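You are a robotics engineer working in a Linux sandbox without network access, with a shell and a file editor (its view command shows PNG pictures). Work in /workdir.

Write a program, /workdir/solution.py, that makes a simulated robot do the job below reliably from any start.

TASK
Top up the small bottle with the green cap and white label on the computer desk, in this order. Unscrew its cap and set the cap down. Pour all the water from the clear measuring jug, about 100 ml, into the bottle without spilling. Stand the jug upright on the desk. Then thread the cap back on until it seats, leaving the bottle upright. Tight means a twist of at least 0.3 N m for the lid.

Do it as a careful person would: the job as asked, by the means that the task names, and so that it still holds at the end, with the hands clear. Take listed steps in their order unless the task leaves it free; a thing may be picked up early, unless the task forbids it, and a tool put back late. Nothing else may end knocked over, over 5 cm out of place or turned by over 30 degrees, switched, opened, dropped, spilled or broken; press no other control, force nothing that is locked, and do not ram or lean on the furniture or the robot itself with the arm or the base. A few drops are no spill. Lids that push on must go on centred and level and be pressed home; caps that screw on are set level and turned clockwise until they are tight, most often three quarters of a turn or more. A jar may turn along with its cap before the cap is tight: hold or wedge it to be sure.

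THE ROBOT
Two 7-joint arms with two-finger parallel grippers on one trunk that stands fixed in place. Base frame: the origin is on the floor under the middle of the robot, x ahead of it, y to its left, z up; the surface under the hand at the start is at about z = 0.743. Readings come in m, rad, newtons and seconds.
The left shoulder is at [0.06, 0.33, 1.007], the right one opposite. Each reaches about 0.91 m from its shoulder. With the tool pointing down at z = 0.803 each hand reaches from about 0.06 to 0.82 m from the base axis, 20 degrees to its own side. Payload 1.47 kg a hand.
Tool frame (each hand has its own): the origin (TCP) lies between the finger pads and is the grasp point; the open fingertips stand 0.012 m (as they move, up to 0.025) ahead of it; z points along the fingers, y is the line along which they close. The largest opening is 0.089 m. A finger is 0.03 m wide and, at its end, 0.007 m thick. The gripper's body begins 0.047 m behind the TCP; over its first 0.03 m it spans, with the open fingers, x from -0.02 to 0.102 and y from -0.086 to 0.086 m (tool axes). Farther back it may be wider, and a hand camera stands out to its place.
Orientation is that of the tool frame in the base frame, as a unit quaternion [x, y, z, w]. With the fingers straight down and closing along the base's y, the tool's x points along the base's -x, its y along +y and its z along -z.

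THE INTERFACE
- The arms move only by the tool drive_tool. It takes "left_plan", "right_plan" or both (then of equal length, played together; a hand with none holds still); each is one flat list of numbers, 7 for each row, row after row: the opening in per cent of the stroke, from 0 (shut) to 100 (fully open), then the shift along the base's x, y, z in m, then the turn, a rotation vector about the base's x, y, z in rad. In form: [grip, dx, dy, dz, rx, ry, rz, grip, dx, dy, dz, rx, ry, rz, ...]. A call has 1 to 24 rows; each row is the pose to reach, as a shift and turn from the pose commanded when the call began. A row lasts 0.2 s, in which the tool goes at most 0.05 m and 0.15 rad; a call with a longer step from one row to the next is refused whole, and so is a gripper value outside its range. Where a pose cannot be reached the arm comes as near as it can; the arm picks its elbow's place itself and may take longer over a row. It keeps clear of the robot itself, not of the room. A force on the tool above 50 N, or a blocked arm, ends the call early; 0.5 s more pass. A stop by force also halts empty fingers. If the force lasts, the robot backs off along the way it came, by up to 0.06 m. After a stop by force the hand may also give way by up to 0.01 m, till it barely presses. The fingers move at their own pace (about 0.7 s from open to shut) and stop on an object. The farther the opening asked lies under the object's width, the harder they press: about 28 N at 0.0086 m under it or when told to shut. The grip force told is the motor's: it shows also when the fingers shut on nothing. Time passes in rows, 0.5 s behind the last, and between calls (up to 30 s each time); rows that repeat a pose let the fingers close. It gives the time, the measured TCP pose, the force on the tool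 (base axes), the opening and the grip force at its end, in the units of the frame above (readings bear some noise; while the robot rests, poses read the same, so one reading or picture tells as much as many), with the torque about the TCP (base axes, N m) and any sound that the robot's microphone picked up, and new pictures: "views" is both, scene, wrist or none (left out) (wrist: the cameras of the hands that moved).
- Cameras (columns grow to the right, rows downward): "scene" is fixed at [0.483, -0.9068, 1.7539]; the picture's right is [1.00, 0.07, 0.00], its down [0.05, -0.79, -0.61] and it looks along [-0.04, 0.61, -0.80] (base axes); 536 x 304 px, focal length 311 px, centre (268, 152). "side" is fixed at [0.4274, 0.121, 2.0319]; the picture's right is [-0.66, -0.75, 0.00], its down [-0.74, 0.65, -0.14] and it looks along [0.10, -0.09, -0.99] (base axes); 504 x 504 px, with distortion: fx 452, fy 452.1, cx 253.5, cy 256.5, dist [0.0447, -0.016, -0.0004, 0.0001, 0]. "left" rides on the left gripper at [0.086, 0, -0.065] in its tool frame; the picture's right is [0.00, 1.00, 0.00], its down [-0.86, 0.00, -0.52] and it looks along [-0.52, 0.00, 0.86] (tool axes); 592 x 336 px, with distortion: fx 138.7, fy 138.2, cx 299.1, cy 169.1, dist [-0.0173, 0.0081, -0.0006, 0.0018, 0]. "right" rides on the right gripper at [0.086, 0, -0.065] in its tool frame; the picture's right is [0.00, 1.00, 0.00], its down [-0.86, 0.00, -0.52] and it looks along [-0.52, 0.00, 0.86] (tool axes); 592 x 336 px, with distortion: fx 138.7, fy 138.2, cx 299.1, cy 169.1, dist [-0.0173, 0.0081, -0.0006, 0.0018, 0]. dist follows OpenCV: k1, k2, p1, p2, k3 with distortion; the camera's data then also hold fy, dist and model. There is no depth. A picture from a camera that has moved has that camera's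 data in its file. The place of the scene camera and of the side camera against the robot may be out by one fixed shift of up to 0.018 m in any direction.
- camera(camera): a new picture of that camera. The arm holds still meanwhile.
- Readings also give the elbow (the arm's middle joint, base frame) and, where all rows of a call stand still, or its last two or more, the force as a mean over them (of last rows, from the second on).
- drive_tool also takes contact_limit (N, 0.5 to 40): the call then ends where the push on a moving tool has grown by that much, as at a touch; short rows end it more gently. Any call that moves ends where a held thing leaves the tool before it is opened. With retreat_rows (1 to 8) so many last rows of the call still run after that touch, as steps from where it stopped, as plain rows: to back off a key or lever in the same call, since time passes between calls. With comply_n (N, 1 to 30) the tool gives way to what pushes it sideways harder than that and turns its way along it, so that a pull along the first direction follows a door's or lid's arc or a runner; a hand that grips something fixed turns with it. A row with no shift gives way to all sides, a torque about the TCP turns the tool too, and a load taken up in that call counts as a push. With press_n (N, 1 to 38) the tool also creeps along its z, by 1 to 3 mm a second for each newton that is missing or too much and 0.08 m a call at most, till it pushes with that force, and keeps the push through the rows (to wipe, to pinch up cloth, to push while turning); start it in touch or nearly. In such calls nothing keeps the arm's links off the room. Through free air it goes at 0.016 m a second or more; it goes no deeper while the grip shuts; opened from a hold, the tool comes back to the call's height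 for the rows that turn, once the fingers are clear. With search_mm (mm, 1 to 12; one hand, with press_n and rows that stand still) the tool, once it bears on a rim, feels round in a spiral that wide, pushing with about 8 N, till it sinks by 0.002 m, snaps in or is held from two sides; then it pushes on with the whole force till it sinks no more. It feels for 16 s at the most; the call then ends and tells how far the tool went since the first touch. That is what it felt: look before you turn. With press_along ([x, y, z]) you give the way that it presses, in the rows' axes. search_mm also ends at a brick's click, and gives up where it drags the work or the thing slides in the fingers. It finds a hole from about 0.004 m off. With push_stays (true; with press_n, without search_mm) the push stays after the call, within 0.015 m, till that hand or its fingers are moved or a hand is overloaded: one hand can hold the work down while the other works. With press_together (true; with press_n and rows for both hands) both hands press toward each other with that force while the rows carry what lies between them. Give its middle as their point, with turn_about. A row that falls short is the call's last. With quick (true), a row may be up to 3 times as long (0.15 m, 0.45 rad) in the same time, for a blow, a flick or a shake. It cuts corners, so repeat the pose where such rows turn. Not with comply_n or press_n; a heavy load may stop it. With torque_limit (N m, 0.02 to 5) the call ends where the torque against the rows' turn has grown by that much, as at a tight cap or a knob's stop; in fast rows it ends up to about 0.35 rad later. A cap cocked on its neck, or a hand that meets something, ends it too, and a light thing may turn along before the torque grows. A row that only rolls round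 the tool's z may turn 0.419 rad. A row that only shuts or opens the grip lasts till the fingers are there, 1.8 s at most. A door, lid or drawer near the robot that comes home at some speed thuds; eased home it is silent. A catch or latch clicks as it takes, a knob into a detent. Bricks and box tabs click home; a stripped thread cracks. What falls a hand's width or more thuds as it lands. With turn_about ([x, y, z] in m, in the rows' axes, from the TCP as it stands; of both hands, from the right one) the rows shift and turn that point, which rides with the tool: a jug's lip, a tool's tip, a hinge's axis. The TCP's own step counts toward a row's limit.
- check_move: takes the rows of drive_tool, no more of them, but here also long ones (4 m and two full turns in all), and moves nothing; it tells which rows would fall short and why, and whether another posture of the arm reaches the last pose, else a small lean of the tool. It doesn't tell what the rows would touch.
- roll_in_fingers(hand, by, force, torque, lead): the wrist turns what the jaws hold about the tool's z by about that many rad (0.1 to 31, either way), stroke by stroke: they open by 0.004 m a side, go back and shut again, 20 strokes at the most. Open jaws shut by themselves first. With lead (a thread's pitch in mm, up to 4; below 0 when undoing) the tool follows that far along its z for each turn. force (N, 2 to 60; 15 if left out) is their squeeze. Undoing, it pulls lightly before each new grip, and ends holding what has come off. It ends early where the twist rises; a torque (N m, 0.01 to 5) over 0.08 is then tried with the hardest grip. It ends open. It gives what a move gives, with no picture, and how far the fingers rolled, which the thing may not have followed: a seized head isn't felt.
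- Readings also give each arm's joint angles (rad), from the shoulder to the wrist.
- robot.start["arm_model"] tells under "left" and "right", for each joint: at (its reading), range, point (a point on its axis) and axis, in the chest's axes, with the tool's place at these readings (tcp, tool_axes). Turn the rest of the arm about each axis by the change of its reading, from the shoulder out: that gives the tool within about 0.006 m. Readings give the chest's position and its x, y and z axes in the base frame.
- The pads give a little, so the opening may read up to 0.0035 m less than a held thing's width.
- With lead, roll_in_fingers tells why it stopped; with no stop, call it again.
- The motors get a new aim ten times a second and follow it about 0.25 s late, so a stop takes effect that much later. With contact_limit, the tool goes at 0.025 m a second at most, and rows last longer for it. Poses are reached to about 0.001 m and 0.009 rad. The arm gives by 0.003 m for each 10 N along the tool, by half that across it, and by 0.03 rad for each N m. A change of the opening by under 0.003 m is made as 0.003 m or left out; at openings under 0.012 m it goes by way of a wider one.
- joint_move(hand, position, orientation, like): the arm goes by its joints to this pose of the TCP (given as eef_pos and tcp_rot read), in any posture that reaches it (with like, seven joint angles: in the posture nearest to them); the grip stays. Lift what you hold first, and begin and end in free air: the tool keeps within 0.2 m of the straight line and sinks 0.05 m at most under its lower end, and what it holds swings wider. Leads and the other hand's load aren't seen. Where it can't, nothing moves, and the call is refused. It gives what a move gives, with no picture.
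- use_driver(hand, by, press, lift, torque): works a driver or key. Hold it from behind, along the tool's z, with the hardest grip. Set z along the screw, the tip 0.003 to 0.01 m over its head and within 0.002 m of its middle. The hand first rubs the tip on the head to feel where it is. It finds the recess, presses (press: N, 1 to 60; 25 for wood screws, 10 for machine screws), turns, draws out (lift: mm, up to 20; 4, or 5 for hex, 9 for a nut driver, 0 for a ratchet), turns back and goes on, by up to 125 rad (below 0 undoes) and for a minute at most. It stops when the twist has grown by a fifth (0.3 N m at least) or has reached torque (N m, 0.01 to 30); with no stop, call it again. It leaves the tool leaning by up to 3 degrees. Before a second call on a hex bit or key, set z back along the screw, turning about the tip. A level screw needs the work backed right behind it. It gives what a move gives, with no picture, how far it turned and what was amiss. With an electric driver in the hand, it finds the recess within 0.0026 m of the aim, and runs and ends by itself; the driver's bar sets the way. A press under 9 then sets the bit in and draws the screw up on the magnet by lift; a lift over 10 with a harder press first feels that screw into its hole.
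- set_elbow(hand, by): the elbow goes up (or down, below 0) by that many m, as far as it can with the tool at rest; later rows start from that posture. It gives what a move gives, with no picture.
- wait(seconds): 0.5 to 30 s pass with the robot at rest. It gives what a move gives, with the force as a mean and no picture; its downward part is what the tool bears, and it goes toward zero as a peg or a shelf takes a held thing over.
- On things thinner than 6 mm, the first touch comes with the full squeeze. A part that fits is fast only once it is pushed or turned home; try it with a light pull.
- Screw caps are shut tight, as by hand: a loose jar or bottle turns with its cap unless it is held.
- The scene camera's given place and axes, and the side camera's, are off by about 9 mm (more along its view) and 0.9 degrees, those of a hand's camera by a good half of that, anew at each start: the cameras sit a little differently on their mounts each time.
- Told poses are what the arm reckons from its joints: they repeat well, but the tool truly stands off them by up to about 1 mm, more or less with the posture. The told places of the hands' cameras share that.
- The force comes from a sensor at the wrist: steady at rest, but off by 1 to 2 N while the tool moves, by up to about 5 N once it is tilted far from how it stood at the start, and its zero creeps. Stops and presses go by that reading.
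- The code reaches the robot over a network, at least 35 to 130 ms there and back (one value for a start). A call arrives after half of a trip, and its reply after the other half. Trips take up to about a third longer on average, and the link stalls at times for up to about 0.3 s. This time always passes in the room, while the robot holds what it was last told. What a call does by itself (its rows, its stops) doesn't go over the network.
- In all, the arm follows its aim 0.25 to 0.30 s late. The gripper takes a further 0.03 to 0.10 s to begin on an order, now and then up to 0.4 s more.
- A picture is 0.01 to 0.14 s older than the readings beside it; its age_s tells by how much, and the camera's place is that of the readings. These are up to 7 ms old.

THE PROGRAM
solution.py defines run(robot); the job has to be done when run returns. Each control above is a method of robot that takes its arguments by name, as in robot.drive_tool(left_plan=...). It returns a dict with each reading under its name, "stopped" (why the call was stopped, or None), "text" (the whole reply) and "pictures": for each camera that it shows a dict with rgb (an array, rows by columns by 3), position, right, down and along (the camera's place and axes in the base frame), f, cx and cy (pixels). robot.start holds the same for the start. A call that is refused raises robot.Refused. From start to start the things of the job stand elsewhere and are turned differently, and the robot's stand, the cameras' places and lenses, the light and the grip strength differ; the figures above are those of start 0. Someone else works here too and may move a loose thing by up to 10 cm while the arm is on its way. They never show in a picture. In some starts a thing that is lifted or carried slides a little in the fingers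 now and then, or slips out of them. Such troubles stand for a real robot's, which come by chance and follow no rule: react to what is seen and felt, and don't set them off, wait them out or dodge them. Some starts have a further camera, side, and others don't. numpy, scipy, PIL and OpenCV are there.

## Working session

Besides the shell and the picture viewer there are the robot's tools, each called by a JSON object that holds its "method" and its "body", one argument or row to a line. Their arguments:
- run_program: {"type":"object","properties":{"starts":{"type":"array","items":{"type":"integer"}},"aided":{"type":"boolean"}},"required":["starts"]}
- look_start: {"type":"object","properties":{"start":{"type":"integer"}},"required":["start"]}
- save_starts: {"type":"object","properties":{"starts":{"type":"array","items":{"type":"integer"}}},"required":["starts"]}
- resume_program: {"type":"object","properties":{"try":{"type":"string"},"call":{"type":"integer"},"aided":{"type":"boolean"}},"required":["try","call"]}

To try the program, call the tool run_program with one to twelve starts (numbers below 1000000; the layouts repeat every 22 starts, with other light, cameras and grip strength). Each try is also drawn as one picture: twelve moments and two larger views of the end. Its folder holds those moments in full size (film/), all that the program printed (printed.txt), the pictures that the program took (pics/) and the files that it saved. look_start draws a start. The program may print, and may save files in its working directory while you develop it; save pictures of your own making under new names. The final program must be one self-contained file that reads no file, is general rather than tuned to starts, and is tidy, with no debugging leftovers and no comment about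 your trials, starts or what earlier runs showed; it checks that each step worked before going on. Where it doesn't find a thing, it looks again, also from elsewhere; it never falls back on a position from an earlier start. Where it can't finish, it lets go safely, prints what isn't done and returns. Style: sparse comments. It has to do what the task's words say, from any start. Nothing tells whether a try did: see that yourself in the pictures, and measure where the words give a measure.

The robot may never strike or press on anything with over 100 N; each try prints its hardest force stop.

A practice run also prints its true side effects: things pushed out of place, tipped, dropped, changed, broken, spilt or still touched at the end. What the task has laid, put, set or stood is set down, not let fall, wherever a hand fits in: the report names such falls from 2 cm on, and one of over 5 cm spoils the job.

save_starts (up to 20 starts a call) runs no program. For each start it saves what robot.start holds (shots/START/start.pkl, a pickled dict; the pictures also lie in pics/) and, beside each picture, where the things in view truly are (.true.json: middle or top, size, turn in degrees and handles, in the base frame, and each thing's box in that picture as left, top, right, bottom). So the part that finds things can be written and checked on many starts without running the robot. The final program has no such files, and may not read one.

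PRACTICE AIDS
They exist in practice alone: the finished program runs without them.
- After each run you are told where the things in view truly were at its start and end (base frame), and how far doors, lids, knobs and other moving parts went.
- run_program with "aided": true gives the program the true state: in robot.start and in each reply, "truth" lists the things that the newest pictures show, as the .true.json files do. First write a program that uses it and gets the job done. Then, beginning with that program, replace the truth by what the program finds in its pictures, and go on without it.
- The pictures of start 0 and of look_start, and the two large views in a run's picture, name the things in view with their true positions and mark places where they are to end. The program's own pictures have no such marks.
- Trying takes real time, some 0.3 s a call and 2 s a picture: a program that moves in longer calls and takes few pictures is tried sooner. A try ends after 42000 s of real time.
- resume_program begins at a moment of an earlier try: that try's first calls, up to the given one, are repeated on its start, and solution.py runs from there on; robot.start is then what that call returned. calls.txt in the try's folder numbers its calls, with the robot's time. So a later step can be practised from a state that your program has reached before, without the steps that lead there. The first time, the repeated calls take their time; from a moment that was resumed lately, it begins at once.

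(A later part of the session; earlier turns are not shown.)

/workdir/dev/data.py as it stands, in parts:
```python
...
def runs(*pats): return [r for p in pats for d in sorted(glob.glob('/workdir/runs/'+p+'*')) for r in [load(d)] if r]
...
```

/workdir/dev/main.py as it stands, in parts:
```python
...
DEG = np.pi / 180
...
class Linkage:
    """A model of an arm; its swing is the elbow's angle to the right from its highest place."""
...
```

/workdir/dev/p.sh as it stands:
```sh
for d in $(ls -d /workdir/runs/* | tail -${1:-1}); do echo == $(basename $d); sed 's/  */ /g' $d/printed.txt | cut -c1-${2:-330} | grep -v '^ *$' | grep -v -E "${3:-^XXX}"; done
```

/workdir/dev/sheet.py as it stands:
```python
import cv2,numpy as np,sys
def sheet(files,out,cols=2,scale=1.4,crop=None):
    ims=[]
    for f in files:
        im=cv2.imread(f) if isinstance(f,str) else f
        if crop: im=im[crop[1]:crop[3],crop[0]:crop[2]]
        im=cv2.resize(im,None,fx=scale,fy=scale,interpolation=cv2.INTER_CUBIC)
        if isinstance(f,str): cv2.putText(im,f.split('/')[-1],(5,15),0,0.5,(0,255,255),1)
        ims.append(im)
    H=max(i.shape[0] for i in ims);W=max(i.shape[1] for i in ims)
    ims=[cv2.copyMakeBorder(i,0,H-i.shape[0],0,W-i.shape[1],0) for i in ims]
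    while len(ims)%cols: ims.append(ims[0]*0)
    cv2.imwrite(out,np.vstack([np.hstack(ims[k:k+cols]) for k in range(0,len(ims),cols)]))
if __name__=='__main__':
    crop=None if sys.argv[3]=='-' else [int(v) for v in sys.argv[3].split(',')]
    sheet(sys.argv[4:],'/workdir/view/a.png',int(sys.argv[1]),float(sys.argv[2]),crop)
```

{"method": "run_program", "body": {
  "starts": [8,21,3,4,6,9,10,11],
  "aided": true
}}

```text
start 8: the program ran to its end; ended at 244 s after 139 calls; force stops 0; side effects: none; picture: runs/019_start8/film.png
truly, at the start (base frame, m): vitamin bottle middle [0.403, 0.017, 0.804], turned -102.0 degrees; measuring jug middle [0.453, 0.144, 0.815], turned -7.0 degrees; desk top top [0.67, -0.09, 0.743], turned 0.0 degrees; lid middle [0.403, 0.017, 0.859], turned -102.0 degrees
truly, at the end (base frame, m): vitamin bottle middle [0.404, 0.015, 0.804], turned -105.0 degrees; measuring jug middle [0.452, 0.135, 0.815], turned -5.0 degrees; desk top top [0.67, -0.09, 0.743], turned 0.0 degrees; lid middle [0.404, 0.015, 0.859], turned -14.0 degrees; laptop lid middle [0.485, -0.295, 0.761], turned to -0.0 degrees (shut 0.0, open 112.0); laptop middle [0.488, -0.295, 0.749], turned -91.0 degrees; computer number pad 0 key middle [0.662, -0.162, 0.76], slid to -0.0 (shut 0.0, open 0.003); computer m key middle [0.66, -0.023, 0.76], slid to -0.0 (shut 0.0, open 0.003); computer space key middle [0.635, 0.024, 0.76], slid to -0.0 (shut 0.0, open 0.003); computer number pad 1 key middle [0.683, -0.162, 0.76], slid to -0.0 (shut 0.0, open 0.003); computer enter key middle [0.682, -0.095, 0.76], slid to -0.0 (shut 0.0, open 0.003); display cable plug middle [0.614, -0.317, 0.75], turned -91.0 degrees; computer number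 pad 2 key middle [0.683, -0.183, 0.76], slid to -0.0 (shut 0.0, open 0.003); computer n key middle [0.659, -0.003, 0.76], slid to -0.0 (shut 0.0, open 0.003); computer l key middle [0.681, -0.057, 0.76], slid to -0.0 (shut 0.0, open 0.003); computer number pad 3 key middle [0.684, -0.204, 0.76], slid to -0.0 (shut 0.0, open 0.003)
truly, parts that move: laptop lid turns from 0 (shut) to 112 (open) degrees: -0 at the start, -0 to -0 on the way, -0 at the end; computer number pad 0 key slides from 0 (shut) to 3 (open) mm: -0 at the start, -0 to -0 on the way, -0 at the end; computer number pad 1 key slides from 0 (shut) to 3 (open) mm: -0 at the start, -0 to -0 on the way, -0 at the end; computer number pad 2 key slides from 0 (shut) to 3 (open) mm: -0 at the start, -0 to -0 on the way, -0 at the end; computer number pad 3 key slides from 0 (shut) to 3 (open) mm: -0 at the start, -0 to -0 on the way, -0 at the end; computer enter key slides from 0 (shut) to 3 (open) mm: -0 at the start, -0 to -0 on the way, -0 at the end; computer m key slides from 0 (shut) to 3 (open) mm: -0 at the start, -0 to -0 on the way, -0 at the end; computer l key slides from 0 (shut) to 3 (open) mm: -0 at the start, -0 to -0 on the way, -0 at the end

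start 21: the program ran to its end; ended at 245 s after 138 calls; force stops 0; side effects: none; picture: runs/019_start21/film.png
truly, at the start (base frame, m): vitamin bottle middle [0.353, -0.03, 0.804], turned 103.0 degrees; measuring jug middle [0.424, 0.172, 0.815], turned -2.0 degrees; desk top top [0.62, -0.09, 0.743], turned 0.0 degrees; lid middle [0.353, -0.03, 0.859], turned 103.0 degrees
truly, at the end (base frame, m): vitamin bottle middle [0.354, -0.03, 0.804], turned 104.0 degrees; measuring jug middle [0.421, 0.171, 0.815], turned -1.0 degrees; desk top top [0.62, -0.09, 0.743], turned 0.0 degrees; lid middle [0.354, -0.03, 0.859], turned -165.0 degrees; laptop lid middle [0.435, -0.295, 0.761], turned to -0.0 degrees (shut 0.0, open 112.0); laptop middle [0.438, -0.295, 0.749], turned -91.0 degrees; display cable plug middle [0.564, -0.317, 0.75], turned -91.0 degrees; computer number pad 0 key middle [0.612, -0.162, 0.76], slid to -0.0 (shut 0.0, open 0.003); computer number pad 2 key middle [0.633, -0.183, 0.76], slid to -0.0 (shut 0.0, open 0.003); computer number pad 1 key middle [0.633, -0.162, 0.76], slid to -0.0 (shut 0.0, open 0.003); computer number pad 3 key middle [0.634, -0.204, 0.76], slid to -0.0 (shut 0.0, open 0.003); computer enter key middle [0.632, -0.095, 0.76], slid to -0.0 (shut 0.0, open 0.003); computer m key middle [0.61, -0.023, 0.76], slid to -0.0 (shut 0.0, open 0.003); computer number pad 5 key middle [0.654, -0.183, 0.76], slid to -0.0 (shut 0.0, open 0.003); computer number pad 4 key middle [0.654, -0.162, 0.76], slid to -0.0 (shut 0.0, open 0.003); computer number pad 6 key middle [0.655, -0.204, 0.76], slid to -0.0 (shut 0.0, open 0.003)
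truly, parts that move: laptop lid turns from 0 (shut) to 112 (open) degrees: -0 at the start, -0 to -0 on the way, -0 at the end; computer number pad 0 key slides from 0 (shut) to 3 (open) mm: -0 at the start, -0 to -0 on the way, -0 at the end; computer number pad 3 key slides from 0 (shut) to 3 (open) mm: -0 at the start, -0 to -0 on the way, -0 at the end; computer number pad 2 key slides from 0 (shut) to 3 (open) mm: -0 at the start, -0 to -0 on the way, -0 at the end; computer number pad 1 key slides from 0 (shut) to 3 (open) mm: -0 at the start, -0 to -0 on the way, -0 at the end; computer number pad 6 key slides from 0 (shut) to 3 (open) mm: -0 at the start, -0 to -0 on the way, -0 at the end; computer enter key slides from 0 (shut) to 3 (open) mm: -0 at the start, -0 to -0 on the way, -0 at the end; computer number pad 5 key slides from 0 (shut) to 3 (open) mm: -0 at the start, -0 to -0 on the way, -0 at the end

start 3: the program ran to its end; ended at 239 s after 137 calls; force stops 0; side effects: none; picture: runs/019_start3/film.png
truly, at the start (base frame, m): vitamin bottle middle [0.45, -0.071, 0.804], turned 26.0 degrees; measuring jug middle [0.45, 0.113, 0.815], turned 147.0 degrees; desk top top [0.67, -0.14, 0.743], turned 0.0 degrees; lid middle [0.45, -0.071, 0.859], turned 26.0 degrees; power bank middle [0.52, 0.28, 0.75], turned 70.0 degrees
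truly, at the end (base frame, m): vitamin bottle middle [0.45, -0.072, 0.804], turned 25.0 degrees; measuring jug middle [0.476, 0.08, 0.815], turned 147.0 degrees; desk top top [0.67, -0.14, 0.743], turned 0.0 degrees; lid middle [0.45, -0.072, 0.859], turned 122.0 degrees; laptop lid middle [0.485, -0.345, 0.761], turned to -0.0 degrees (shut 0.0, open 112.0); laptop middle [0.488, -0.345, 0.749], turned -91.0 degrees; computer number pad 0 key middle [0.662, -0.212, 0.76], slid to -0.0 (shut 0.0, open 0.003); display cable plug middle [0.614, -0.367, 0.75], turned -91.0 degrees; computer number pad 1 key middle [0.683, -0.212, 0.76], slid to -0.0 (shut 0.0, open 0.003); computer number pad 2 key middle [0.683, -0.233, 0.76], slid to -0.0 (shut 0.0, open 0.003); computer number pad 3 key middle [0.684, -0.254, 0.76], slid to -0.0 (shut 0.0, open 0.003); computer enter key middle [0.682, -0.145, 0.76], slid to -0.0 (shut 0.0, open 0.003); computer number pad 4 key middle [0.704, -0.212, 0.76], slid to -0.0 (shut 0.0, open 0.003); computer number pad 5 key middle [0.704, -0.233, 0.76], slid to -0.0 (shut 0.0, open 0.003); computer m key middle [0.66, -0.073, 0.76], slid to -0.0 (shut 0.0, open 0.003); computer number pad 6 key middle [0.705, -0.254, 0.76], slid to -0.0 (shut 0.0, open 0.003)
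truly, parts that move: laptop lid turns from 0 (shut) to 112 (open) degrees: -0 at the start, -0 to -0 on the way, -0 at the end; computer number pad 0 key slides from 0 (shut) to 3 (open) mm: -0 at the start, -0 to -0 on the way, -0 at the end; computer number pad 2 key slides from 0 (shut) to 3 (open) mm: -0 at the start, -0 to -0 on the way, -0 at the end; computer number pad 3 key slides from 0 (shut) to 3 (open) mm: -0 at the start, -0 to -0 on the way, -0 at the end; computer number pad 1 key slides from 0 (shut) to 3 (open) mm: -0 at the start, -0 to -0 on the way, -0 at the end; computer enter key slides from 0 (shut) to 3 (open) mm: -0 at the start, -0 to -0 on the way, -0 at the end; computer number pad 5 key slides from 0 (shut) to 3 (open) mm: -0 at the start, -0 to -0 on the way, -0 at the end; computer number pad 6 key slides from 0 (shut) to 3 (open) mm: -0 at the start, -0 to -0 on the way, -0 at the end

start 4: the program ran to its end; ended at 227 s after 131 calls; force stops 0; side effects: none; picture: runs/019_start4/film.png
truly, at the start (base frame, m): vitamin bottle middle [0.471, -0.034, 0.804], turned 80.0 degrees; measuring jug middle [0.493, 0.145, 0.815], turned 104.0 degrees; desk top top [0.67, -0.09, 0.743], turned 0.0 degrees; lid middle [0.471, -0.034, 0.859], turned 80.0 degrees
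truly, at the end (base frame, m): vitamin bottle middle [0.471, -0.034, 0.804], turned 79.0 degrees; measuring jug middle [0.492, 0.146, 0.815], turned 101.0 degrees; desk top top [0.67, -0.09, 0.743], turned 0.0 degrees; lid middle [0.471, -0.034, 0.859], turned 169.0 degrees; laptop lid middle [0.485, -0.295, 0.761], turned to -0.0 degrees (shut 0.0, open 112.0); laptop middle [0.488, -0.295, 0.749], turned -91.0 degrees; computer number pad 0 key middle [0.662, -0.162, 0.76], slid to -0.0 (shut 0.0, open 0.003); display cable plug middle [0.614, -0.317, 0.75], turned -91.0 degrees; computer number pad 2 key middle [0.683, -0.183, 0.76], slid to -0.0 (shut 0.0, open 0.003); computer number pad 1 key middle [0.683, -0.162, 0.76], slid to -0.0 (shut 0.0, open 0.003); computer number pad 3 key middle [0.684, -0.204, 0.76], slid to -0.0 (shut 0.0, open 0.003); computer enter key middle [0.682, -0.095, 0.76], slid to -0.0 (shut 0.0, open 0.003); computer number pad 5 key middle [0.704, -0.183, 0.76], slid to -0.0 (shut 0.0, open 0.003); computer number pad 4 key middle [0.704, -0.162, 0.76], slid to -0.0 (shut 0.0, open 0.003); computer number pad 6 key middle [0.705, -0.204, 0.76], slid to -0.0 (shut 0.0, open 0.003); computer l key middle [0.681, -0.057, 0.76], slid to -0.0 (shut 0.0, open 0.003)
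truly, parts that move: laptop lid turns from 0 (shut) to 112 (open) degrees: -0 at the start, -0 to -0 on the way, -0 at the end; computer number pad 0 key slides from 0 (shut) to 3 (open) mm: -0 at the start, -0 to -0 on the way, -0 at the end; computer number pad 3 key slides from 0 (shut) to 3 (open) mm: -0 at the start, -0 to -0 on the way, -0 at the end; computer number pad 2 key slides from 0 (shut) to 3 (open) mm: -0 at the start, -0 to -0 on the way, -0 at the end; computer number pad 1 key slides from 0 (shut) to 3 (open) mm: -0 at the start, -0 to -0 on the way, -0 at the end; computer number pad 6 key slides from 0 (shut) to 3 (open) mm: -0 at the start, -0 to -0 on the way, -0 at the end; computer number pad 5 key slides from 0 (shut) to 3 (open) mm: -0 at the start, -0 to -0 on the way, -0 at the end; computer number pad 4 key slides from 0 (shut) to 3 (open) mm: -0 at the start, -0 to -0 on the way, -0 at the end

start 6: the program ran to its end; ended at 225 s after 128 calls; force stops 0; side effects: none; picture: runs/019_start6/film.png
truly, at the start (base frame, m): vitamin bottle middle [0.505, -0.011, 0.804], turned 162.0 degrees; measuring jug middle [0.438, 0.156, 0.815], turned 113.0 degrees; desk top top [0.67, -0.09, 0.743], turned 0.0 degrees; lid middle [0.505, -0.011, 0.859], turned 162.0 degrees; laptop lid middle [0.485, -0.295, 0.761], turned to -0.0 degrees (shut 0.0, open 112.0); laptop middle [0.488, -0.295, 0.749], turned -91.0 degrees
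truly, at the end (base frame, m): vitamin bottle middle [0.504, -0.011, 0.804], turned 162.0 degrees; measuring jug middle [0.437, 0.157, 0.815], turned 111.0 degrees; desk top top [0.67, -0.09, 0.743], turned 0.0 degrees; lid middle [0.504, -0.011, 0.859], turned -109.0 degrees; laptop lid middle [0.485, -0.295, 0.761], turned to -0.0 degrees (shut 0.0, open 112.0); laptop middle [0.488, -0.295, 0.749], turned -91.0 degrees; computer number pad 0 key middle [0.662, -0.162, 0.76], slid to -0.0 (shut 0.0, open 0.003); computer number pad 1 key middle [0.683, -0.162, 0.76], slid to -0.0 (shut 0.0, open 0.003); computer number pad 2 key middle [0.683, -0.183, 0.76], slid to -0.0 (shut 0.0, open 0.003); computer number pad 3 key middle [0.684, -0.204, 0.76], slid to -0.0 (shut 0.0, open 0.003); computer enter key middle [0.682, -0.095, 0.76], slid to -0.0 (shut 0.0, open 0.003); display cable plug middle [0.614, -0.317, 0.75], turned -91.0 degrees; computer number pad 4 key middle [0.704, -0.162, 0.76], slid to -0.0 (shut 0.0, open 0.003); computer number pad 5 key middle [0.704, -0.183, 0.76], slid to -0.0 (shut 0.0, open 0.003); computer l key middle [0.681, -0.057, 0.76], slid to -0.0 (shut 0.0, open 0.003); computer number pad 6 key middle [0.705, -0.204, 0.76], slid to -0.0 (shut 0.0, open 0.003)
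truly, parts that move: laptop lid turns from 0 (shut) to 112 (open) degrees: -0 at the start, -0 to -0 on the way, -0 at the end; computer number pad 0 key slides from 0 (shut) to 3 (open) mm: -0 at the start, -0 to -0 on the way, -0 at the end; computer number pad 2 key slides from 0 (shut) to 3 (open) mm: -0 at the start, -0 to -0 on the way, -0 at the end; computer number pad 3 key slides from 0 (shut) to 3 (open) mm: -0 at the start, -0 to -0 on the way, -0 at the end; computer number pad 1 key slides from 0 (shut) to 3 (open) mm: -0 at the start, -0 to -0 on the way, -0 at the end; computer number pad 5 key slides from 0 (shut) to 3 (open) mm: -0 at the start, -0 to -0 on the way, -0 at the end; computer number pad 6 key slides from 0 (shut) to 3 (open) mm: -0 at the start, -0 to -0 on the way, -0 at the end; computer number pad 4 key slides from 0 (shut) to 3 (open) mm: -0 at the start, -0 to -0 on the way, -0 at the end

start 9: the program ran to its end; ended at 242 s after 137 calls; force stops 0; side effects: none; picture: runs/019_start9/film.png
truly, at the start (base frame, m): vitamin bottle middle [0.405, -0.02, 0.804], turned -13.0 degrees; measuring jug middle [0.392, 0.124, 0.815], turned 3.0 degrees; desk top top [0.62, -0.09, 0.743], turned 0.0 degrees; lid middle [0.405, -0.02, 0.859], turned -13.0 degrees
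truly, at the end (base frame, m): vitamin bottle middle [0.405, -0.02, 0.804], turned -15.0 degrees; measuring jug middle [0.394, 0.122, 0.815], turned 3.0 degrees; desk top top [0.62, -0.09, 0.743], turned 0.0 degrees; lid middle [0.405, -0.02, 0.859], turned 77.0 degrees; laptop lid middle [0.435, -0.295, 0.761], turned to -0.0 degrees (shut 0.0, open 112.0); laptop middle [0.438, -0.295, 0.749], turned -91.0 degrees; computer number pad 0 key middle [0.612, -0.162, 0.76], slid to -0.0 (shut 0.0, open 0.003); display cable plug middle [0.564, -0.317, 0.75], turned -91.0 degrees; computer number pad 1 key middle [0.633, -0.162, 0.76], slid to -0.0 (shut 0.0, open 0.003); computer number pad 2 key middle [0.633, -0.183, 0.76], slid to -0.0 (shut 0.0, open 0.003); computer number pad 3 key middle [0.634, -0.204, 0.76], slid to -0.0 (shut 0.0, open 0.003); computer enter key middle [0.632, -0.095, 0.76], slid to -0.0 (shut 0.0, open 0.003); computer number pad 4 key middle [0.654, -0.162, 0.76], slid to -0.0 (shut 0.0, open 0.003); computer number pad 5 key middle [0.654, -0.183, 0.76], slid to -0.0 (shut 0.0, open 0.003); computer m key middle [0.61, -0.023, 0.76], slid to -0.0 (shut 0.0, open 0.003); computer number pad 6 key middle [0.655, -0.204, 0.76], slid to -0.0 (shut 0.0, open 0.003)
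truly, parts that move: laptop lid turns from 0 (shut) to 112 (open) degrees: -0 at the start, -0 to -0 on the way, -0 at the end; computer enter key slides from 0 (shut) to 3 (open) mm: -0 at the start, -0 to -0 on the way, -0 at the end; computer l key slides from 0 (shut) to 3 (open) mm: -0 at the start, -0 to -0 on the way, -0 at the end; computer m key slides from 0 (shut) to 3 (open) mm: -0 at the start, -0 to -0 on the way, -0 at the end; computer number pad 8 key slides from 0 (shut) to 3 (open) mm: -0 at the start, -0 to -0 on the way, -0 at the end; computer number pad 9 key slides from 0 (shut) to 3 (open) mm: -0 at the start, -0 to -0 on the way, -0 at the end; computer number pad 7 key slides from 0 (shut) to 3 (open) mm: -0 at the start, -0 to -0 on the way, -0 at the end; computer k key slides from 0 (shut) to 3 (open) mm: -0 at the start, -0 to -0 on the way, -0 at the end

start 10: the program ran to its end; ended at 231 s after 130 calls; force stops 0; side effects: none; picture: runs/019_start10/film.png
truly, at the start (base frame, m): vitamin bottle middle [0.465, -0.054, 0.804], turned -62.0 degrees; measuring jug middle [0.461, 0.117, 0.815], turned 12.0 degrees; desk top top [0.67, -0.09, 0.743], turned 0.0 degrees; lid middle [0.465, -0.054, 0.859], turned -62.0 degrees; laptop lid middle [0.485, -0.295, 0.761], turned to -0.0 degrees (shut 0.0, open 112.0)
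truly, at the end (base frame, m): vitamin bottle middle [0.466, -0.054, 0.804], turned -63.0 degrees; measuring jug middle [0.462, 0.117, 0.815], turned 13.0 degrees; desk top top [0.67, -0.09, 0.743], turned 0.0 degrees; lid middle [0.466, -0.054, 0.859], turned 19.0 degrees; laptop lid middle [0.485, -0.295, 0.761], turned to -0.0 degrees (shut 0.0, open 112.0); laptop middle [0.488, -0.295, 0.749], turned -91.0 degrees; display cable plug middle [0.614, -0.317, 0.75], turned -91.0 degrees; computer number pad 0 key middle [0.662, -0.162, 0.76], slid to -0.0 (shut 0.0, open 0.003); computer number pad 3 key middle [0.684, -0.204, 0.76], slid to -0.0 (shut 0.0, open 0.003); computer number pad 2 key middle [0.683, -0.183, 0.76], slid to -0.0 (shut 0.0, open 0.003); computer number pad 1 key middle [0.683, -0.162, 0.76], slid to -0.0 (shut 0.0, open 0.003); computer number pad 6 key middle [0.705, -0.204, 0.76], slid to -0.0 (shut 0.0, open 0.003); computer number pad 5 key middle [0.704, -0.183, 0.76], slid to -0.0 (shut 0.0, open 0.003); computer number pad 4 key middle [0.704, -0.162, 0.76], slid to -0.0 (shut 0.0, open 0.003); computer enter key middle [0.682, -0.095, 0.76], slid to -0.0 (shut 0.0, open 0.003); computer number pad 9 key middle [0.726, -0.203, 0.76], slid to -0.0 (shut 0.0, open 0.003)
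truly, parts that move: laptop lid turns from 0 (shut) to 112 (open) degrees: -0 at the start, -0 to -0 on the way, -0 at the end; computer number pad 0 key slides from 0 (shut) to 3 (open) mm: -0 at the start, -0 to -0 on the way, -0 at the end; computer number pad 3 key slides from 0 (shut) to 3 (open) mm: -0 at the start, -0 to -0 on the way, -0 at the end; computer number pad 2 key slides from 0 (shut) to 3 (open) mm: -0 at the start, -0 to -0 on the way, -0 at the end; computer number pad 1 key slides from 0 (shut) to 3 (open) mm: -0 at the start, -0 to -0 on the way, -0 at the end; computer number pad 6 key slides from 0 (shut) to 3 (open) mm: -0 at the start, -0 to -0 on the way, -0 at the end; computer number pad 5 key slides from 0 (shut) to 3 (open) mm: -0 at the start, -0 to -0 on the way, -0 at the end; computer number pad 4 key slides from 0 (shut) to 3 (open) mm: -0 at the start, -0 to -0 on the way, -0 at the end

start 11: the program ran to its end; ended at 254 s after 138 calls; force stops 0; side effects: none; picture: runs/019_start11/film.png
truly, at the start (base frame, m): vitamin bottle middle [0.416, -0.074, 0.804], turned 67.0 degrees; measuring jug middle [0.469, 0.119, 0.815], turned -173.0 degrees; desk top top [0.67, -0.14, 0.743], turned 0.0 degrees; lid middle [0.416, -0.074, 0.859], turned 67.0 degrees; laptop lid middle [0.485, -0.345, 0.761], turned to -0.0 degrees (shut 0.0, open 112.0); laptop middle [0.488, -0.345, 0.749], turned -91.0 degrees; display cable plug middle [0.614, -0.367, 0.75], turned -91.0 degrees; computer number pad 0 key middle [0.662, -0.212, 0.76], slid to -0.0 (shut 0.0, open 0.003); computer number pad 3 key middle [0.684, -0.254, 0.76], slid to -0.0 (shut 0.0, open 0.003); computer number pad 2 key middle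 [0.683, -0.233, 0.76], slid to -0.0 (shut 0.0, open 0.003); computer number pad 1 key middle [0.683, -0.212, 0.76], slid to -0.0 (shut 0.0, open 0.003); monitor screen middle [0.852, -0.2, 1.054], turned to 8.0 degrees (shut -4.0, open 14.0); computer number pad 6 key middle [0.705, -0.254, 0.76], slid to -0.0 (shut 0.0, open 0.003); computer number pad 5 key middle [0.704, -0.233, 0.76], slid to -0.0 (shut 0.0, open 0.003); computer number pad 4 key middle [0.704, -0.212, 0.76], slid to -0.0 (shut 0.0, open 0.003); computer enter key middle [0.682, -0.145, 0.76], slid to -0.0 (shut 0.0, open 0.003)
truly, at the end (base frame, m): vitamin bottle middle [0.418, -0.074, 0.804], turned 66.0 degrees; measuring jug middle [0.463, 0.12, 0.815], turned -172.0 degrees; desk top top [0.67, -0.14, 0.743], turned 0.0 degrees; lid middle [0.418, -0.074, 0.859], turned 153.0 degrees; laptop lid middle [0.485, -0.345, 0.761], turned to -0.0 degrees (shut 0.0, open 112.0); laptop middle [0.488, -0.345, 0.749], turned -91.0 degrees; computer number pad 0 key middle [0.662, -0.212, 0.76], slid to -0.0 (shut 0.0, open 0.003); display cable plug middle [0.614, -0.367, 0.75], turned -91.0 degrees; computer number pad 1 key middle [0.683, -0.212, 0.76], slid to -0.0 (shut 0.0, open 0.003); computer number pad 2 key middle [0.683, -0.233, 0.76], slid to -0.0 (shut 0.0, open 0.003); computer number pad 3 key middle [0.684, -0.254, 0.76], slid to -0.0 (shut 0.0, open 0.003); computer enter key middle [0.682, -0.145, 0.76], slid to -0.0 (shut 0.0, open 0.003); computer m key middle [0.66, -0.073, 0.76], slid to -0.0 (shut 0.0, open 0.003); computer number pad 4 key middle [0.704, -0.212, 0.76], slid to -0.0 (shut 0.0, open 0.003); computer number pad 5 key middle [0.704, -0.233, 0.76], slid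 to -0.0 (shut 0.0, open 0.003); computer l key middle [0.681, -0.107, 0.76], slid to -0.0 (shut 0.0, open 0.003)
truly, parts that move: laptop lid turns from 0 (shut) to 112 (open) degrees: -0 at the start, -0 to -0 on the way, -0 at the end; computer number pad 0 key slides from 0 (shut) to 3 (open) mm: -0 at the start, -0 to -0 on the way, -0 at the end; computer number pad 3 key slides from 0 (shut) to 3 (open) mm: -0 at the start, -0 to -0 on the way, -0 at the end; computer number pad 2 key slides from 0 (shut) to 3 (open) mm: -0 at the start, -0 to -0 on the way, -0 at the end; computer number pad 1 key slides from 0 (shut) to 3 (open) mm: -0 at the start, -0 to -0 on the way, -0 at the end; monitor screen turns from -4 (shut) to 14 (open) degrees: 8 at the start, 8 to 8 on the way, 8 at the end; computer number pad 6 key slides from 0 (shut) to 3 (open) mm: -0 at the start, -0 to -0 on the way, -0 at the end; computer number pad 5 key slides from 0 (shut) to 3 (open) mm: -0 at the start, -0 to -0 on the way, -0 at the end
```

```bash
cd /workdir && cp -r src src_v2 && sh dev/p.sh 8 170 'STEP|swing|carry|jug near|mount|screw [89]|twist -|twist 0\.[0-6]|\] cap '
```

```text
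== 019_start10
[25 32.8] jug [0.447 0.113 0.743] 12.7 0.8
[25 32.8] spot [0.572 0.02 0.743] 350.0 0.0273
[48 87.5] touch [ 0. 0. -0.5]
[58 100.0] there 0.43
[65 108.9] held jug [-0.86 2.24 -2.14] [ 0.745 -0.69 -1.649] 1.9 0.0499
[69 115.2] held jug [-1.282 0.486 -1.869] [-0.023 -0.025 0.033] 2.07 0.0499
[71 117.9] held jug [-0.819 2.099 -2.187] [ 0.325 -0.37 -1.309] 2.33 0.0499
[81 141.9] held jug [-0.223 -2.071 -2.223] [ 0.081 -0.524 1.894] 1.62 0.0495
[82 143.8] weights 2.78 1.66
[84 148.0] touch [0. 0. 0.3]
[89 152.8] stood [0.65 0. 0. ] 0.72
[100 175.1] held cap [-0.518 0.518 0.052] 1.01
[102 179.0] seat [ 0. 0. 14.052]
[103 184.6] searched [-1.371 1.455 0.752]
[121 220.0] twist 0.82
== 019_start11
[25 34.7] jug [0.484 0.121 0.743] 186.5 0.82
[25 34.7] spot [ 0.532 -0.028 0.743] 425.0 0.0251
[48 91.0] touch [ 0. 0. -0.2]
[57 101.6] there 0.4
[66 116.7] held jug [ 0.106 0.846 -0.092] [-0.12 0.492 -0.497] 1.26 0.0499
[69 121.8] held jug [-0.359 -1.346 3.543] [-0. 1.975 0.468] 1.34 0.0499
[71 123.7] held jug [-0.121 2.564 -4.085] [ 0.034 -1.607 -0.904] 1.42 0.0499
[73 125.5] held jug [-0.547 -1.469 4.283] [0.357 1.985 1.075] 1.36 0.0499
[76 129.5] held jug [ 0.606 0.417 -3.368] [-0.905 -1.619 -0.342] 1.55 0.0499
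[87 158.9] held jug [ -2.352 5.382 -14.756] [-0.724 -4.44 -3.47 ] 1.55 0.0493
[89 161.1] held jug [ 0.67 -1.931 -0.997] [ 1.163 -1.218 1.535] 1.39 0.0493
[90 163.2] weights 2.84 1.92
[92 167.6] touch [ 0. 0. -0.624]
[97 172.9] stood [-6.65 1.5 0. ] 0.73
[107 192.1] held cap [-0.295 0.295 0.784] 1.13
[109 196.1] seat [ 0. 0. 14.584]
[110 205.4] searched [3.112 1.577 1.584]
[129 243.1] twist 1.01
== 019_start21
[25 33.5] jug [0.409 0.171 0.743] 358.7 0.83
[25 33.5] spot [0.468 0.012 0.743] 380.0 0.025
[48 87.3] touch [0. 0. 0.1]
[59 101.9] there 0.59
[66 111.1] held jug [-0.482 1.597 -1.643] [-0.618 -0.548 -0.645] 1.57 0.0497
[70 117.7] held jug [-1.291 1.892 -2.313] [-0.527 -0.648 -0.578] 1.65 0.0497
[72 120.5] held jug [-0.889 1.722 -1.708] [-0.743 -0.491 -0.862] 1.85 0.0497
[80 142.2] cross -4.49
[88 155.3] held jug [0.51 9.328 7.875] [ 1.364 2.218 -4.645] 1.18 0.0507
[89 157.2] weights 3.13 1.43
[91 162.3] touch [ 0. 0. -3.2]
[96 167.2] stood [-2.35 -1.5 0. ] 0.7
[108 190.5] held cap [-0.759 0.759 1.389] 0.96
[110 194.4] seat [ 0. 0. 14.989]
[111 199.3] searched [-0.978 1.335 1.389]
[129 234.3] twist 0.81
== 019_start3
[24 31.6] jug [0.461 0.104 0.743] 146.5 0.79
[24 31.6] spot [ 0.564 -0.024 0.743] 425.0 0.0257
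[48 86.1] touch [ 0. 0. -1.3]
[57 96.5] there 0.96
[65 109.7] held jug [-0.999 2.927 -2.295] [ 0.71 -0.159 -0.92 ] 1.89 0.0496
[67 111.2] held jug [-0.908 -1.696 -0.787] [ 0.108 -0.434 0.205] 1.95 0.0496
[70 116.5] held jug [-0.42 -3.013 0.362] [-0.905 0.416 1.44 ] 2.2 0.0496
[72 119.2] held jug [ 0.298 -1.332 -0.741] [-0.864 0.08 0.51 ] 2.36 0.0496
[81 144.7] held jug [ -1.009 3.075 -16.811] [-0.022 -3.962 -4.064] 1.86 0.0487
[83 146.8] held jug [-1.648 -0.456 -0.12 ] [0.041 0.419 0.828] 1.85 0.0487
[84 148.7] weights 2.89 1.79
[86 152.2] touch [0. 0. 4.051]
[91 156.8] stood [-0.65 1.15 0. ] 0.84
[108 185.9] held cap [-1.143 1.143 5.966] 1.25
[110 189.8] seat [ 0. 0. 15.266]
[111 195.0] searched [-0.425 1.226 1.466]
[128 228.6] twist 0.79
== 019_start4
[25 32.4] jug [0.495 0.131 0.743] 103.5 0.84
[25 32.4] spot [0.68 0.18 0.743] 395.0 0.0718
[48 85.2] touch [ 0. 0. -0.8]
[58 97.1] there 0.49
[65 107.2] held jug [ 1.419 1.696 -1.21 ] [ 0.287 0.198 -0.688] 1.34 0.0496
[68 112.3] held jug [-0.475 0.314 -1.858] [0.168 0.065 0.117] 1.57 0.0496
[70 115.1] held jug [ 0.308 1.871 -2.083] [ 0.634 -0.582 -1.152] 1.76 0.0496
[79 139.3] held jug [-0.229 1.038 -5.992] [-0.736 -1.534 0.423] 1.2 0.0496
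[81 141.1] held jug [-0.829 4.764 -0.52 ] [ 0.234 -0.571 -2.976] 1.22 0.0496
[83 143.0] held jug [ 0.406 -7.065 -0.013] [-0.807 1.024 4.54 ] 1.2 0.0496
[85 146.4] weights 2.68 1.8
[87 151.5] touch [ 0. 0. -3.158]
[92 156.2] stood [-2.5 0.2 0. ] 0.83
[102 175.4] held cap [ 0.205 -0.205 -0.414] 0.91
[104 181.3] seat [ 0. 0. -0.614]
[122 215.9] twist 0.78
== 019_start6
[25 31.9] jug [0.443 0.142 0.743] 113.0 0.76
[25 31.9] spot [0.584 0.148 0.743] 365.0 0.0275
[48 86.5] touch [ 0. 0. -0.1]
[58 97.9] there 0.75
[65 108.9] held jug [ 0.709 -0.205 -0.803] [ 1.171 -0.348 -0.858] 1.95 0.0497
[68 114.1] held jug [-0.179 0.774 -2.907] [ 1.121 -0.363 -0.055] 2.3 0.0497
[70 116.8] held jug [-0.489 0.463 -2.8 ] [ 1.332 -0.491 -0.535] 2.43 0.0497
[81 144.0] held jug [-0.264 0.609 -0.487] [ 3.143 -1.063 -0.122] 1.51 0.0497
[82 145.9] weights 2.71 1.44
[84 149.7] touch [0. 0. 2.5]
[89 154.6] stood [-2.35 0.65 0. ] 0.75
[100 174.9] held cap [-0.989 0.989 -0.382] 0.74
[102 180.9] seat [ 0. 0. -0.482]
[119 214.4] twist 0.86
== 019_start8
[25 33.1] jug [0.439 0.144 0.743] 353.1 0.81
[25 33.1] spot [0.556 0.012 0.743] 350.0 0.0274
[48 88.1] touch [0. 0. 0.2]
[59 101.7] there 0.54
[66 111.0] held jug [0.095 1.54 0.886] [0.122 0.588 0.121] 1.19 0.0495
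[70 117.6] held jug [-0.129 -0.007 0.214] [-0.208 0.417 0.786] 1.46 0.0495
[72 120.5] held jug [-0.224 0.814 0.622] [-0.249 0.483 0.323] 1.58 0.0495
[75 135.2] !! set_elbow ['left hand out of reach, approached as far as the arm can: row 1']
[80 142.0] cross -3.3
[88 156.2] held jug [-0.153 12.697 0.412] [ 0.071 0.122 -2.601] 1.21 0.0515
[90 157.9] held jug [ 0.934 2.709 -0.666] [ 0.554 0.171 -0.334] 1.27 0.0515
[91 159.8] weights 2.82 1.56
[93 165.4] touch [ 0. 0. -5.615]
[98 170.3] stood [-1.85 -9.35 0. ] 0.83
[109 192.6] held cap [-0.352 0.352 0.452] 1.12
[111 198.3] seat [0. 0. 0.652]
[129 232.4] twist 0.7
[130 233.6] twist 0.8
== 019_start9
[25 32.9] jug [0.376 0.122 0.743] 3.5 0.8
[25 32.9] spot [0.52 0.028 0.743] 425.0 0.0253
[48 86.7] touch [ 0. 0. -0.3]
[59 102.4] there 0.95
[66 111.7] held jug [ 0.018 0.79 -1.855] [ 0.609 -0.583 -1.424] 1.79 0.0496
[70 118.3] held jug [-1.645 1.131 -3.37 ] [ 0.268 -0.142 -0.172] 2.0 0.0496
[72 119.9] held jug [0.391 0.315 0.492] [-0.022 0.034 -0.667] 2.08 0.0496
[74 122.8] held jug [0.308 0.991 1.257] [ 0.332 -0.233 -1.324] 2.37 0.0496
[86 150.0] held jug [ 0.255 -2.464 0.87 ] [ 0.697 -0.105 1.168] 1.78 0.0496
[87 152.0] weights 2.48 1.49
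[89 156.9] touch [ 0. 0. -2.302]
[94 161.9] stood [ 3.15 -1.65 0. ] 0.83
[106 185.2] held cap [-0.116 0.116 -0.081] 0.94
[108 189.2] seat [ 0. 0. 13.719]
[109 195.0] searched [-0.574 1.544 0.119]
[127 230.6] twist 0.8
```

```bash
cd /workdir/dev && cat > t17.py <<'E'
from data import *
import sys
r=runs(sys.argv[1])[0];a,b=int(sys.argv[2]),int(sys.argv[3])
for l in r['log']:
    if not a<=(l['n'] or 0)<=b: continue
    if 'note' in l:
        if l['note'][0]!='carry': print('     ',*[np.round(v,3) if isinstance(v,(float,np.ndarray)) else v for v in l['note']])
        continue
    rp=l['reply'];T={t['name']:t for t in rp.get('truth') or []}
    if l['call']=='camera': print(l['n'],'cam',[(n[-3:],T[n]['centre'],T[n]['yaw'],T[n]['tilt']) for n in('measuring jug','lid') if n in T]);continue
    k=Linkage(r['log'][0]['reply']['arm_model']['left'],rp['chest position'],np.array(rp['left_joint angles']))
    print(l['n'],l['call'][:5],rp['time_s'],np.array(rp['left_eef_pos'])*1000,'tilt %.0f yaw %.0f psi %.0f'%(np.arccos(np.clip(-k.axes[2,2],-1,1))/DEG,np.arctan2(k.axes[1,0],k.axes[0,0])/DEG,k.swing/DEG),rp['left_width'],rp['left_contact_force'],rp['right_contact_force'],np.array(rp['left_joint angles']) if len(sys.argv)>4 else '')
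E
python3 t17.py 019_start8 72 90 q; python3 t17.py 019_start21 72 88 q; python3 t17.py 019_start3 86 108
```

```text
72 cam [('jug', [0.509, 0.066, 0.904], 24.0, 57), ('lid', [0.556, 0.013, 0.753], 114.0, 0)]
      held jug [-0.2  0.8  0.6] [-0.2  0.5  0.3] 1.583 0.05
73 drive 127.0 [ 427.9   27.7 1017.4] tilt 91 yaw -65 psi 49 0.0495 [0.6, 0.0, -2.3] [-1.2, 0.4, -0.1] [ 2.5  0.8 -1.5  2.3 -1.   0.9  0.7]
74 drive 132.7 [ 365.5   -1.9 1008.3] tilt 118 yaw -65 psi 35 0.0495 [0.9, 0.3, -2.0] [-1.1, 0.3, 0.0] [ 2.2  0.8 -0.9  2.2 -1.2  1.6  1. ]
      STEP stand the emptied jug on the desk
75 set_e 135.2 [ 365.4   -2.5 1008.9] tilt 118 yaw -65 psi -41 0.0495 [0.9, 0.3, -2.6] [-1.6, -0.1, 0.2] [ 0.5  0.9  1.   2.2 -2.1  2.7  0.9]
         !! set_elbow ['left hand out of reach, approached as far as the arm can: row 1']
      swing 35.407 52.586 -41.174
76 drive 137.0 [ 428.    27.3 1018.2] tilt 91 yaw -65 psi -42 0.0495 [0.5, 0.2, -2.0] [-1.3, 0.2, -0.1] [ 0.   0.7  1.4  2.3 -1.9  2.3  0.8]
77 set_e 138.4 [ 427.9   27.1 1018. ] tilt 91 yaw -65 psi -14 0.0495 [0.7, -0.1, -2.4] [-1.1, 0.6, -0.1] [ 0.4  0.3  0.9  2.3 -1.6  1.9  0.9]
      swing -42.395 47.284 -13.58
78 set_e 139.5 [ 427.9   26.9 1017.9] tilt 91 yaw -65 psi -11 0.0495 [0.5, 0.0, -2.0] [-1.5, 0.3, 0.4] [ 0.5  0.3  0.8  2.3 -1.6  1.8  0.9]
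      swing -13.58 47.284 -10.761
79 set_e 140.4 [ 427.9   26.9 1017.9] tilt 91 yaw -65 psi -11 0.0495 [0.6, 0.0, -2.3] [-1.5, 0.3, 0.2] [ 0.5  0.3  0.8  2.3 -1.6  1.8  0.9]
      swing -10.761 47.284 -10.759
80 drive 142.0 [ 466.6   45.3 1006.8] tilt 74 yaw -65 psi -3 0.0495 [0.4, -0.2, -2.1] [-1.4, 0.1, 0.4] [ 0.3  0.1  0.8  2.3 -1.4  1.4  0.7]
      cross -3.299
81 joint 145.2 [ 466.6   45.1 1006.8] tilt 74 yaw -65 psi 9 0.0515 [0.6, 0.0, -2.2] [-0.5, 0.3, -0.3] [ 2.3  0.2 -1.3  2.3 -1.3  1.2  0.7]
82 set_e 146.6 [ 466.7   44.9 1007.3] tilt 74 yaw -65 psi 42 0.0515 [0.4, -0.2, -2.1] [-0.7, 0.2, -0.4] [ 2.5  0.7 -1.6  2.3 -0.9  0.7  0.5]
      swing 9.232 42.448 42.212
83 drive 148.4 [514.1  67.3 991.8] tilt 50 yaw -65 psi 19 0.0515 [0.5, -0.2, -2.0] [-1.3, 0.0, 0.2] [ 2.3  0.3 -1.6  2.2 -0.8  0.7  0.1]
84 set_e 150.1 [514.4  67.  992. ] tilt 50 yaw -65 psi 52 0.0515 [0.5, -0.3, -1.8] [-0.7, 0.0, -0.1] [ 2.2  0.9 -1.7  2.3  0.1  0.6 -0.5]
      swing 19.303 52.029 51.868
85 drive 152.3 [523.5 188.5 942.6] tilt 15 yaw -65 psi 16 0.0515 [0.3, -0.1, -1.7] [-1.0, -0.2, -0.4] [ 2.1  0.3 -1.8  2.2  0.1  0.8 -0.9]
86 set_e 153.8 [523.3 188.7 942.4] tilt 15 yaw -65 psi 48 0.0515 [0.1, 0.0, -1.6] [-0.9, 0.0, -0.1] [ 1.9  0.8 -1.7  2.2  0.8  1.  -1.3]
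      swing 15.935 47.58 48.071
87 drive 156.2 [515.2 134.8 903.4] tilt 0 yaw -97 psi 35 0.0515 [0.3, -0.1, -1.7] [-1.0, 0.1, -0.3] [ 1.6  0.6 -1.4  2.   0.7  1.1 -1.8]
88 cam [('jug', [0.451, 0.144, 0.86], -7.0, 6), ('lid', [0.556, 0.013, 0.753], 114.0, 0)]
      held jug [-0.2 12.7  0.4] [ 0.1  0.1 -2.6] 1.209 0.052
89 drive 157.9 [515.5 128.6 903.6] tilt 0 yaw -95 psi 36 0.0515 [0.3, 0.2, -1.5] [-1.1, -0.1, -0.2] [ 1.6  0.6 -1.4  2.   0.7  1.1 -1.7]
90 cam [('jug', [0.451, 0.135, 0.86], -5.0, 6), ('lid', [0.556, 0.013, 0.753], 114.0, 0)]
      held jug [ 0.9  2.7 -0.7] [ 0.6  0.2 -0.3] 1.269 0.052
72 cam [('jug', [0.462, 0.02, 0.903], 23.0, 57), ('lid', [0.468, 0.012, 0.753], -12.0, 0)]
      held jug [-0.9  1.7 -1.7] [-0.7 -0.5 -0.9] 1.847 0.05
73 drive 127.3 [ 378.6  -18.  1017.1] tilt 91 yaw -65 psi 29 0.0497 [-0.2, -4.7, 1.0] [0.7, -0.9, -1.7] [ 2.4  0.5 -1.1  2.2 -1.1  1.3  0.7]
74 drive 132.9 [ 316.   -47.5 1008.4] tilt 118 yaw -65 psi 23 0.0497 [-0.1, -5.8, 1.4] [0.6, -1.1, -1.3] [ 2.1  0.7 -0.6  2.  -1.3  1.9  0.9]
      STEP stand the emptied jug on the desk
75 set_e 135.2 [ 316.1  -47.6 1008.2] tilt 118 yaw -65 psi -49 0.0497 [-0.1, -5.5, 1.5] [0.6, -0.4, -1.1] [ 0.6  1.   1.   2.1 -2.2  2.9  0.8]
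      swing 23.073 49.603 -48.823
76 drive 137.0 [ 378.7  -18.5 1017.6] tilt 91 yaw -65 psi -58 0.0497 [-0.1, -4.7, 1.3] [0.7, -0.7, -1.4] [ 0.2  1.   1.5  2.2 -2.   2.6  0.7]
77 set_e 138.7 [ 378.6  -18.1 1018.1] tilt 91 yaw -65 psi -11 0.0497 [-0.1, -4.9, 1.3] [0.9, -0.2, -1.0] [ 0.8  0.3  0.6  2.1 -1.5  1.9  0.9]
      swing -58.195 47.819 -11.439
78 set_e 139.7 [ 378.7  -18.1 1017.7] tilt 91 yaw -65 psi -10 0.0497 [0.2, -5.0, 1.1] [0.3, -0.4, -1.3] [ 0.9  0.3  0.6  2.1 -1.5  1.9  0.9]
      swing -11.439 47.819 -10.224
79 set_e 140.6 [ 378.7  -18.1 1017.7] tilt 91 yaw -65 psi -10 0.0497 [0.0, -5.0, 1.0] [0.4, -0.6, -1.6] [ 0.9  0.3  0.6  2.1 -1.5  1.9  0.9]
      swing -10.224 47.819 -10.224
80 drive 142.2 [ 417.1   -0.4 1006.8] tilt 74 yaw -65 psi -4 0.0497 [-0.4, -4.3, 0.6] [0.1, -1.1, -1.3] [ 0.7  0.1  0.6  2.2 -1.3  1.5  0.7]
      cross -4.485
81 joint 144.8 [ 417.4   -1.  1007.1] tilt 74 yaw -65 psi 11 0.0507 [-0.3, -4.5, 0.9] [0.8, -0.4, -1.6] [ 2.2  0.2 -1.   2.2 -1.2  1.3  0.7]
82 set_e 146.2 [ 417.4   -0.4 1007.6] tilt 74 yaw -65 psi 42 0.0507 [-0.5, -4.2, 0.6] [0.6, -0.4, -1.5] [ 2.5  0.7 -1.5  2.2 -0.8  0.9  0.4]
      swing 10.606 42.074 41.944
83 drive 148.1 [464.9  21.6 992.4] tilt 50 yaw -65 psi 22 0.0507 [-0.2, -2.6, -0.4] [0.2, -1.1, -1.6] [ 2.4  0.4 -1.6  2.2 -0.7  0.8  0.2]
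84 set_e 149.5 [465.6  22.2 991.8] tilt 50 yaw -65 psi 50 0.0507 [-0.4, -2.9, 0.3] [0.6, -1.1, -1.3] [ 2.4  0.8 -1.7  2.2 -0.   0.7 -0.3]
      swing 21.757 51.061 50.427
85 drive 151.8 [474.1 142.9 942.1] tilt 15 yaw -65 psi 18 0.0507 [0.0, -1.0, -1.3] [0.5, -1.1, -1.2] [ 2.5  0.3 -2.   2.3  0.1  0.8 -0.7]
86 set_e 153.3 [474.5 143.2 942.5] tilt 15 yaw -65 psi 54 0.0507 [-0.2, -1.1, -1.2] [0.8, -0.7, -1.5] [ 2.1  0.9 -1.8  2.3  0.8  1.1 -1.3]
      swing 17.816 54.584 54.294
87 drive 155.3 [485.8 170.3 903. ] tilt 0 yaw -91 psi 36 0.0507 [0.1, 0.2, -1.4] [0.1, -0.7, -1.5] [ 1.8  0.6 -1.6  2.2  0.7  1.1 -1.7]
88 cam [('jug', [0.422, 0.171, 0.856], -1.0, 3), ('lid', [0.468, 0.012, 0.753], -12.0, 0)]
      held jug [0.5 9.3 7.9] [ 1.4  2.2 -4.6] 1.179 0.051
86 drive 152.2 [391.5 142.  880.4] tilt 4 yaw 62 psi 48 0.0483 [0.2, 0.3, -1.5] [0.9, -0.9, -3.2] 
      touch [0.  0.  4.1]
87 drive 153.4 [391.6 141.9 880.4] tilt 4 yaw 62 psi 48 0.0548 [0.2, 0.2, 0.0] [1.4, -0.8, -3.2] 
88 drive 154.6 [391.6 141.9 880.4] tilt 4 yaw 62 psi 48 0.0668 [0.4, 0.2, 0.0] [1.1, -0.7, -3.1] 
89 drive 155.8 [391.4 142.1 933.2] tilt 4 yaw 62 psi 51 0.0668 [-0.1, 0.2, -0.1] [1.3, -0.9, -3.1] 
90 drive 156.8 [405.6  93.  958.2] tilt 0 yaw 62 psi 51 0.0668 [0.4, 0.0, 0.0] [0.6, -0.3, -3.3] 
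91 cam [('jug', [0.449, 0.114, 0.815], 146.0, 0), ('lid', [0.562, -0.029, 0.753], -37.0, 0)]
      stood [-0.7  1.1  0. ] 0.836
      STEP screw the cap on
92 drive 158.2 [405.5  93.3 957.9] tilt 0 yaw 62 psi 51 0.0619 [0.1, 0.2, -0.2] [0.8, -0.7, -3.4] 
93 drive 159.8 [563.7 -24.4 933.1] tilt 0 yaw 65 psi 52 0.0619 [-0.4, 0.0, 0.0] [1.1, -0.5, -2.8] 
94 cam [('jug', [0.476, 0.08, 0.815], 147.0, 0), ('lid', [0.562, -0.029, 0.753], -37.0, 0)]
      cap [ 0.6 -0.   0.8] 0.008
95 drive 160.9 [563.4 -23.5 932.4] tilt 0 yaw 65 psi 52 0.0619 [0.1, 0.3, -0.1] [1.3, -0.8, -3.2] 
96 drive 162.7 [560.  -31.1 932.3] tilt 0 yaw 20 psi 45 0.0619 [0.0, 0.1, -0.1] [1.6, -0.7, -3.2] 
97 cam [('jug', [0.476, 0.08, 0.815], 147.0, 0), ('lid', [0.562, -0.029, 0.753], -37.0, 0)]
      cap [ 0.6 -0.   0.8] 0.002
98 drive 167.3 [559.4 -30.2 851.2] tilt 0 yaw 20 psi 45 0.0619 [0.1, 0.1, 0.0] [1.2, -1.1, -3.2] 
99 drive 168.9 [559.6 -29.4 933.5] tilt 0 yaw 20 psi 45 0.0619 [0.3, -0.2, 0.6] [1.2, -0.8, -3.3] 
100 drive 170.7 [559.4 -28.8 933.5] tilt 0 yaw 65 psi 51 0.0619 [0.0, 0.1, -0.1] [1.2, -0.9, -3.0] 
101 cam [('jug', [0.476, 0.08, 0.815], 147.0, 0), ('lid', [0.562, -0.029, 0.753], -37.0, 0)]
      cap [ 0.6 -0.   0.8] 0.002
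102 drive 176.8 [560.5 -30.  803. ] tilt 0 yaw 65 psi 52 0.0619 [0.2, -0.1, 0.2] [1.2, -0.9, -3.0] 
103 cam [('jug', [0.476, 0.08, 0.815], 147.0, 0), ('lid', [0.562, -0.029, 0.753], -37.0, 0)]
      cap [ 0.6 -0.   0.8] 0.002
104 drive 179.1 [561.6 -29.5 768.5] tilt 0 yaw 65 psi 51 0.0619 [-0.1, -0.1, -0.1] [1.3, -0.9, -3.0] 
105 drive 180.9 [562.1 -29.2 768.7] tilt 0 yaw 65 psi 51 0.0447 [0.1, 0.0, 0.1] [1.1, -0.9, -3.2] 
106 drive 183.3 [561.7 -29.5 933.7] tilt 0 yaw 65 psi 51 0.0447 [0.0, -0.1, -0.2] [1.3, -0.9, -3.2] 
107 drive 185.9 [449.8 -71.3 933.4] tilt 0 yaw 135 psi 61 0.0447 [0.0, 0.5, 0.1] [1.2, -1.0, -3.4] 
108 cam [('jug', [0.476, 0.08, 0.815], 147.0, 0), ('lid', [0.45, -0.071, 0.924], 33.0, 1)]
      held cap [-1.1  1.1  6. ] 1.25
```

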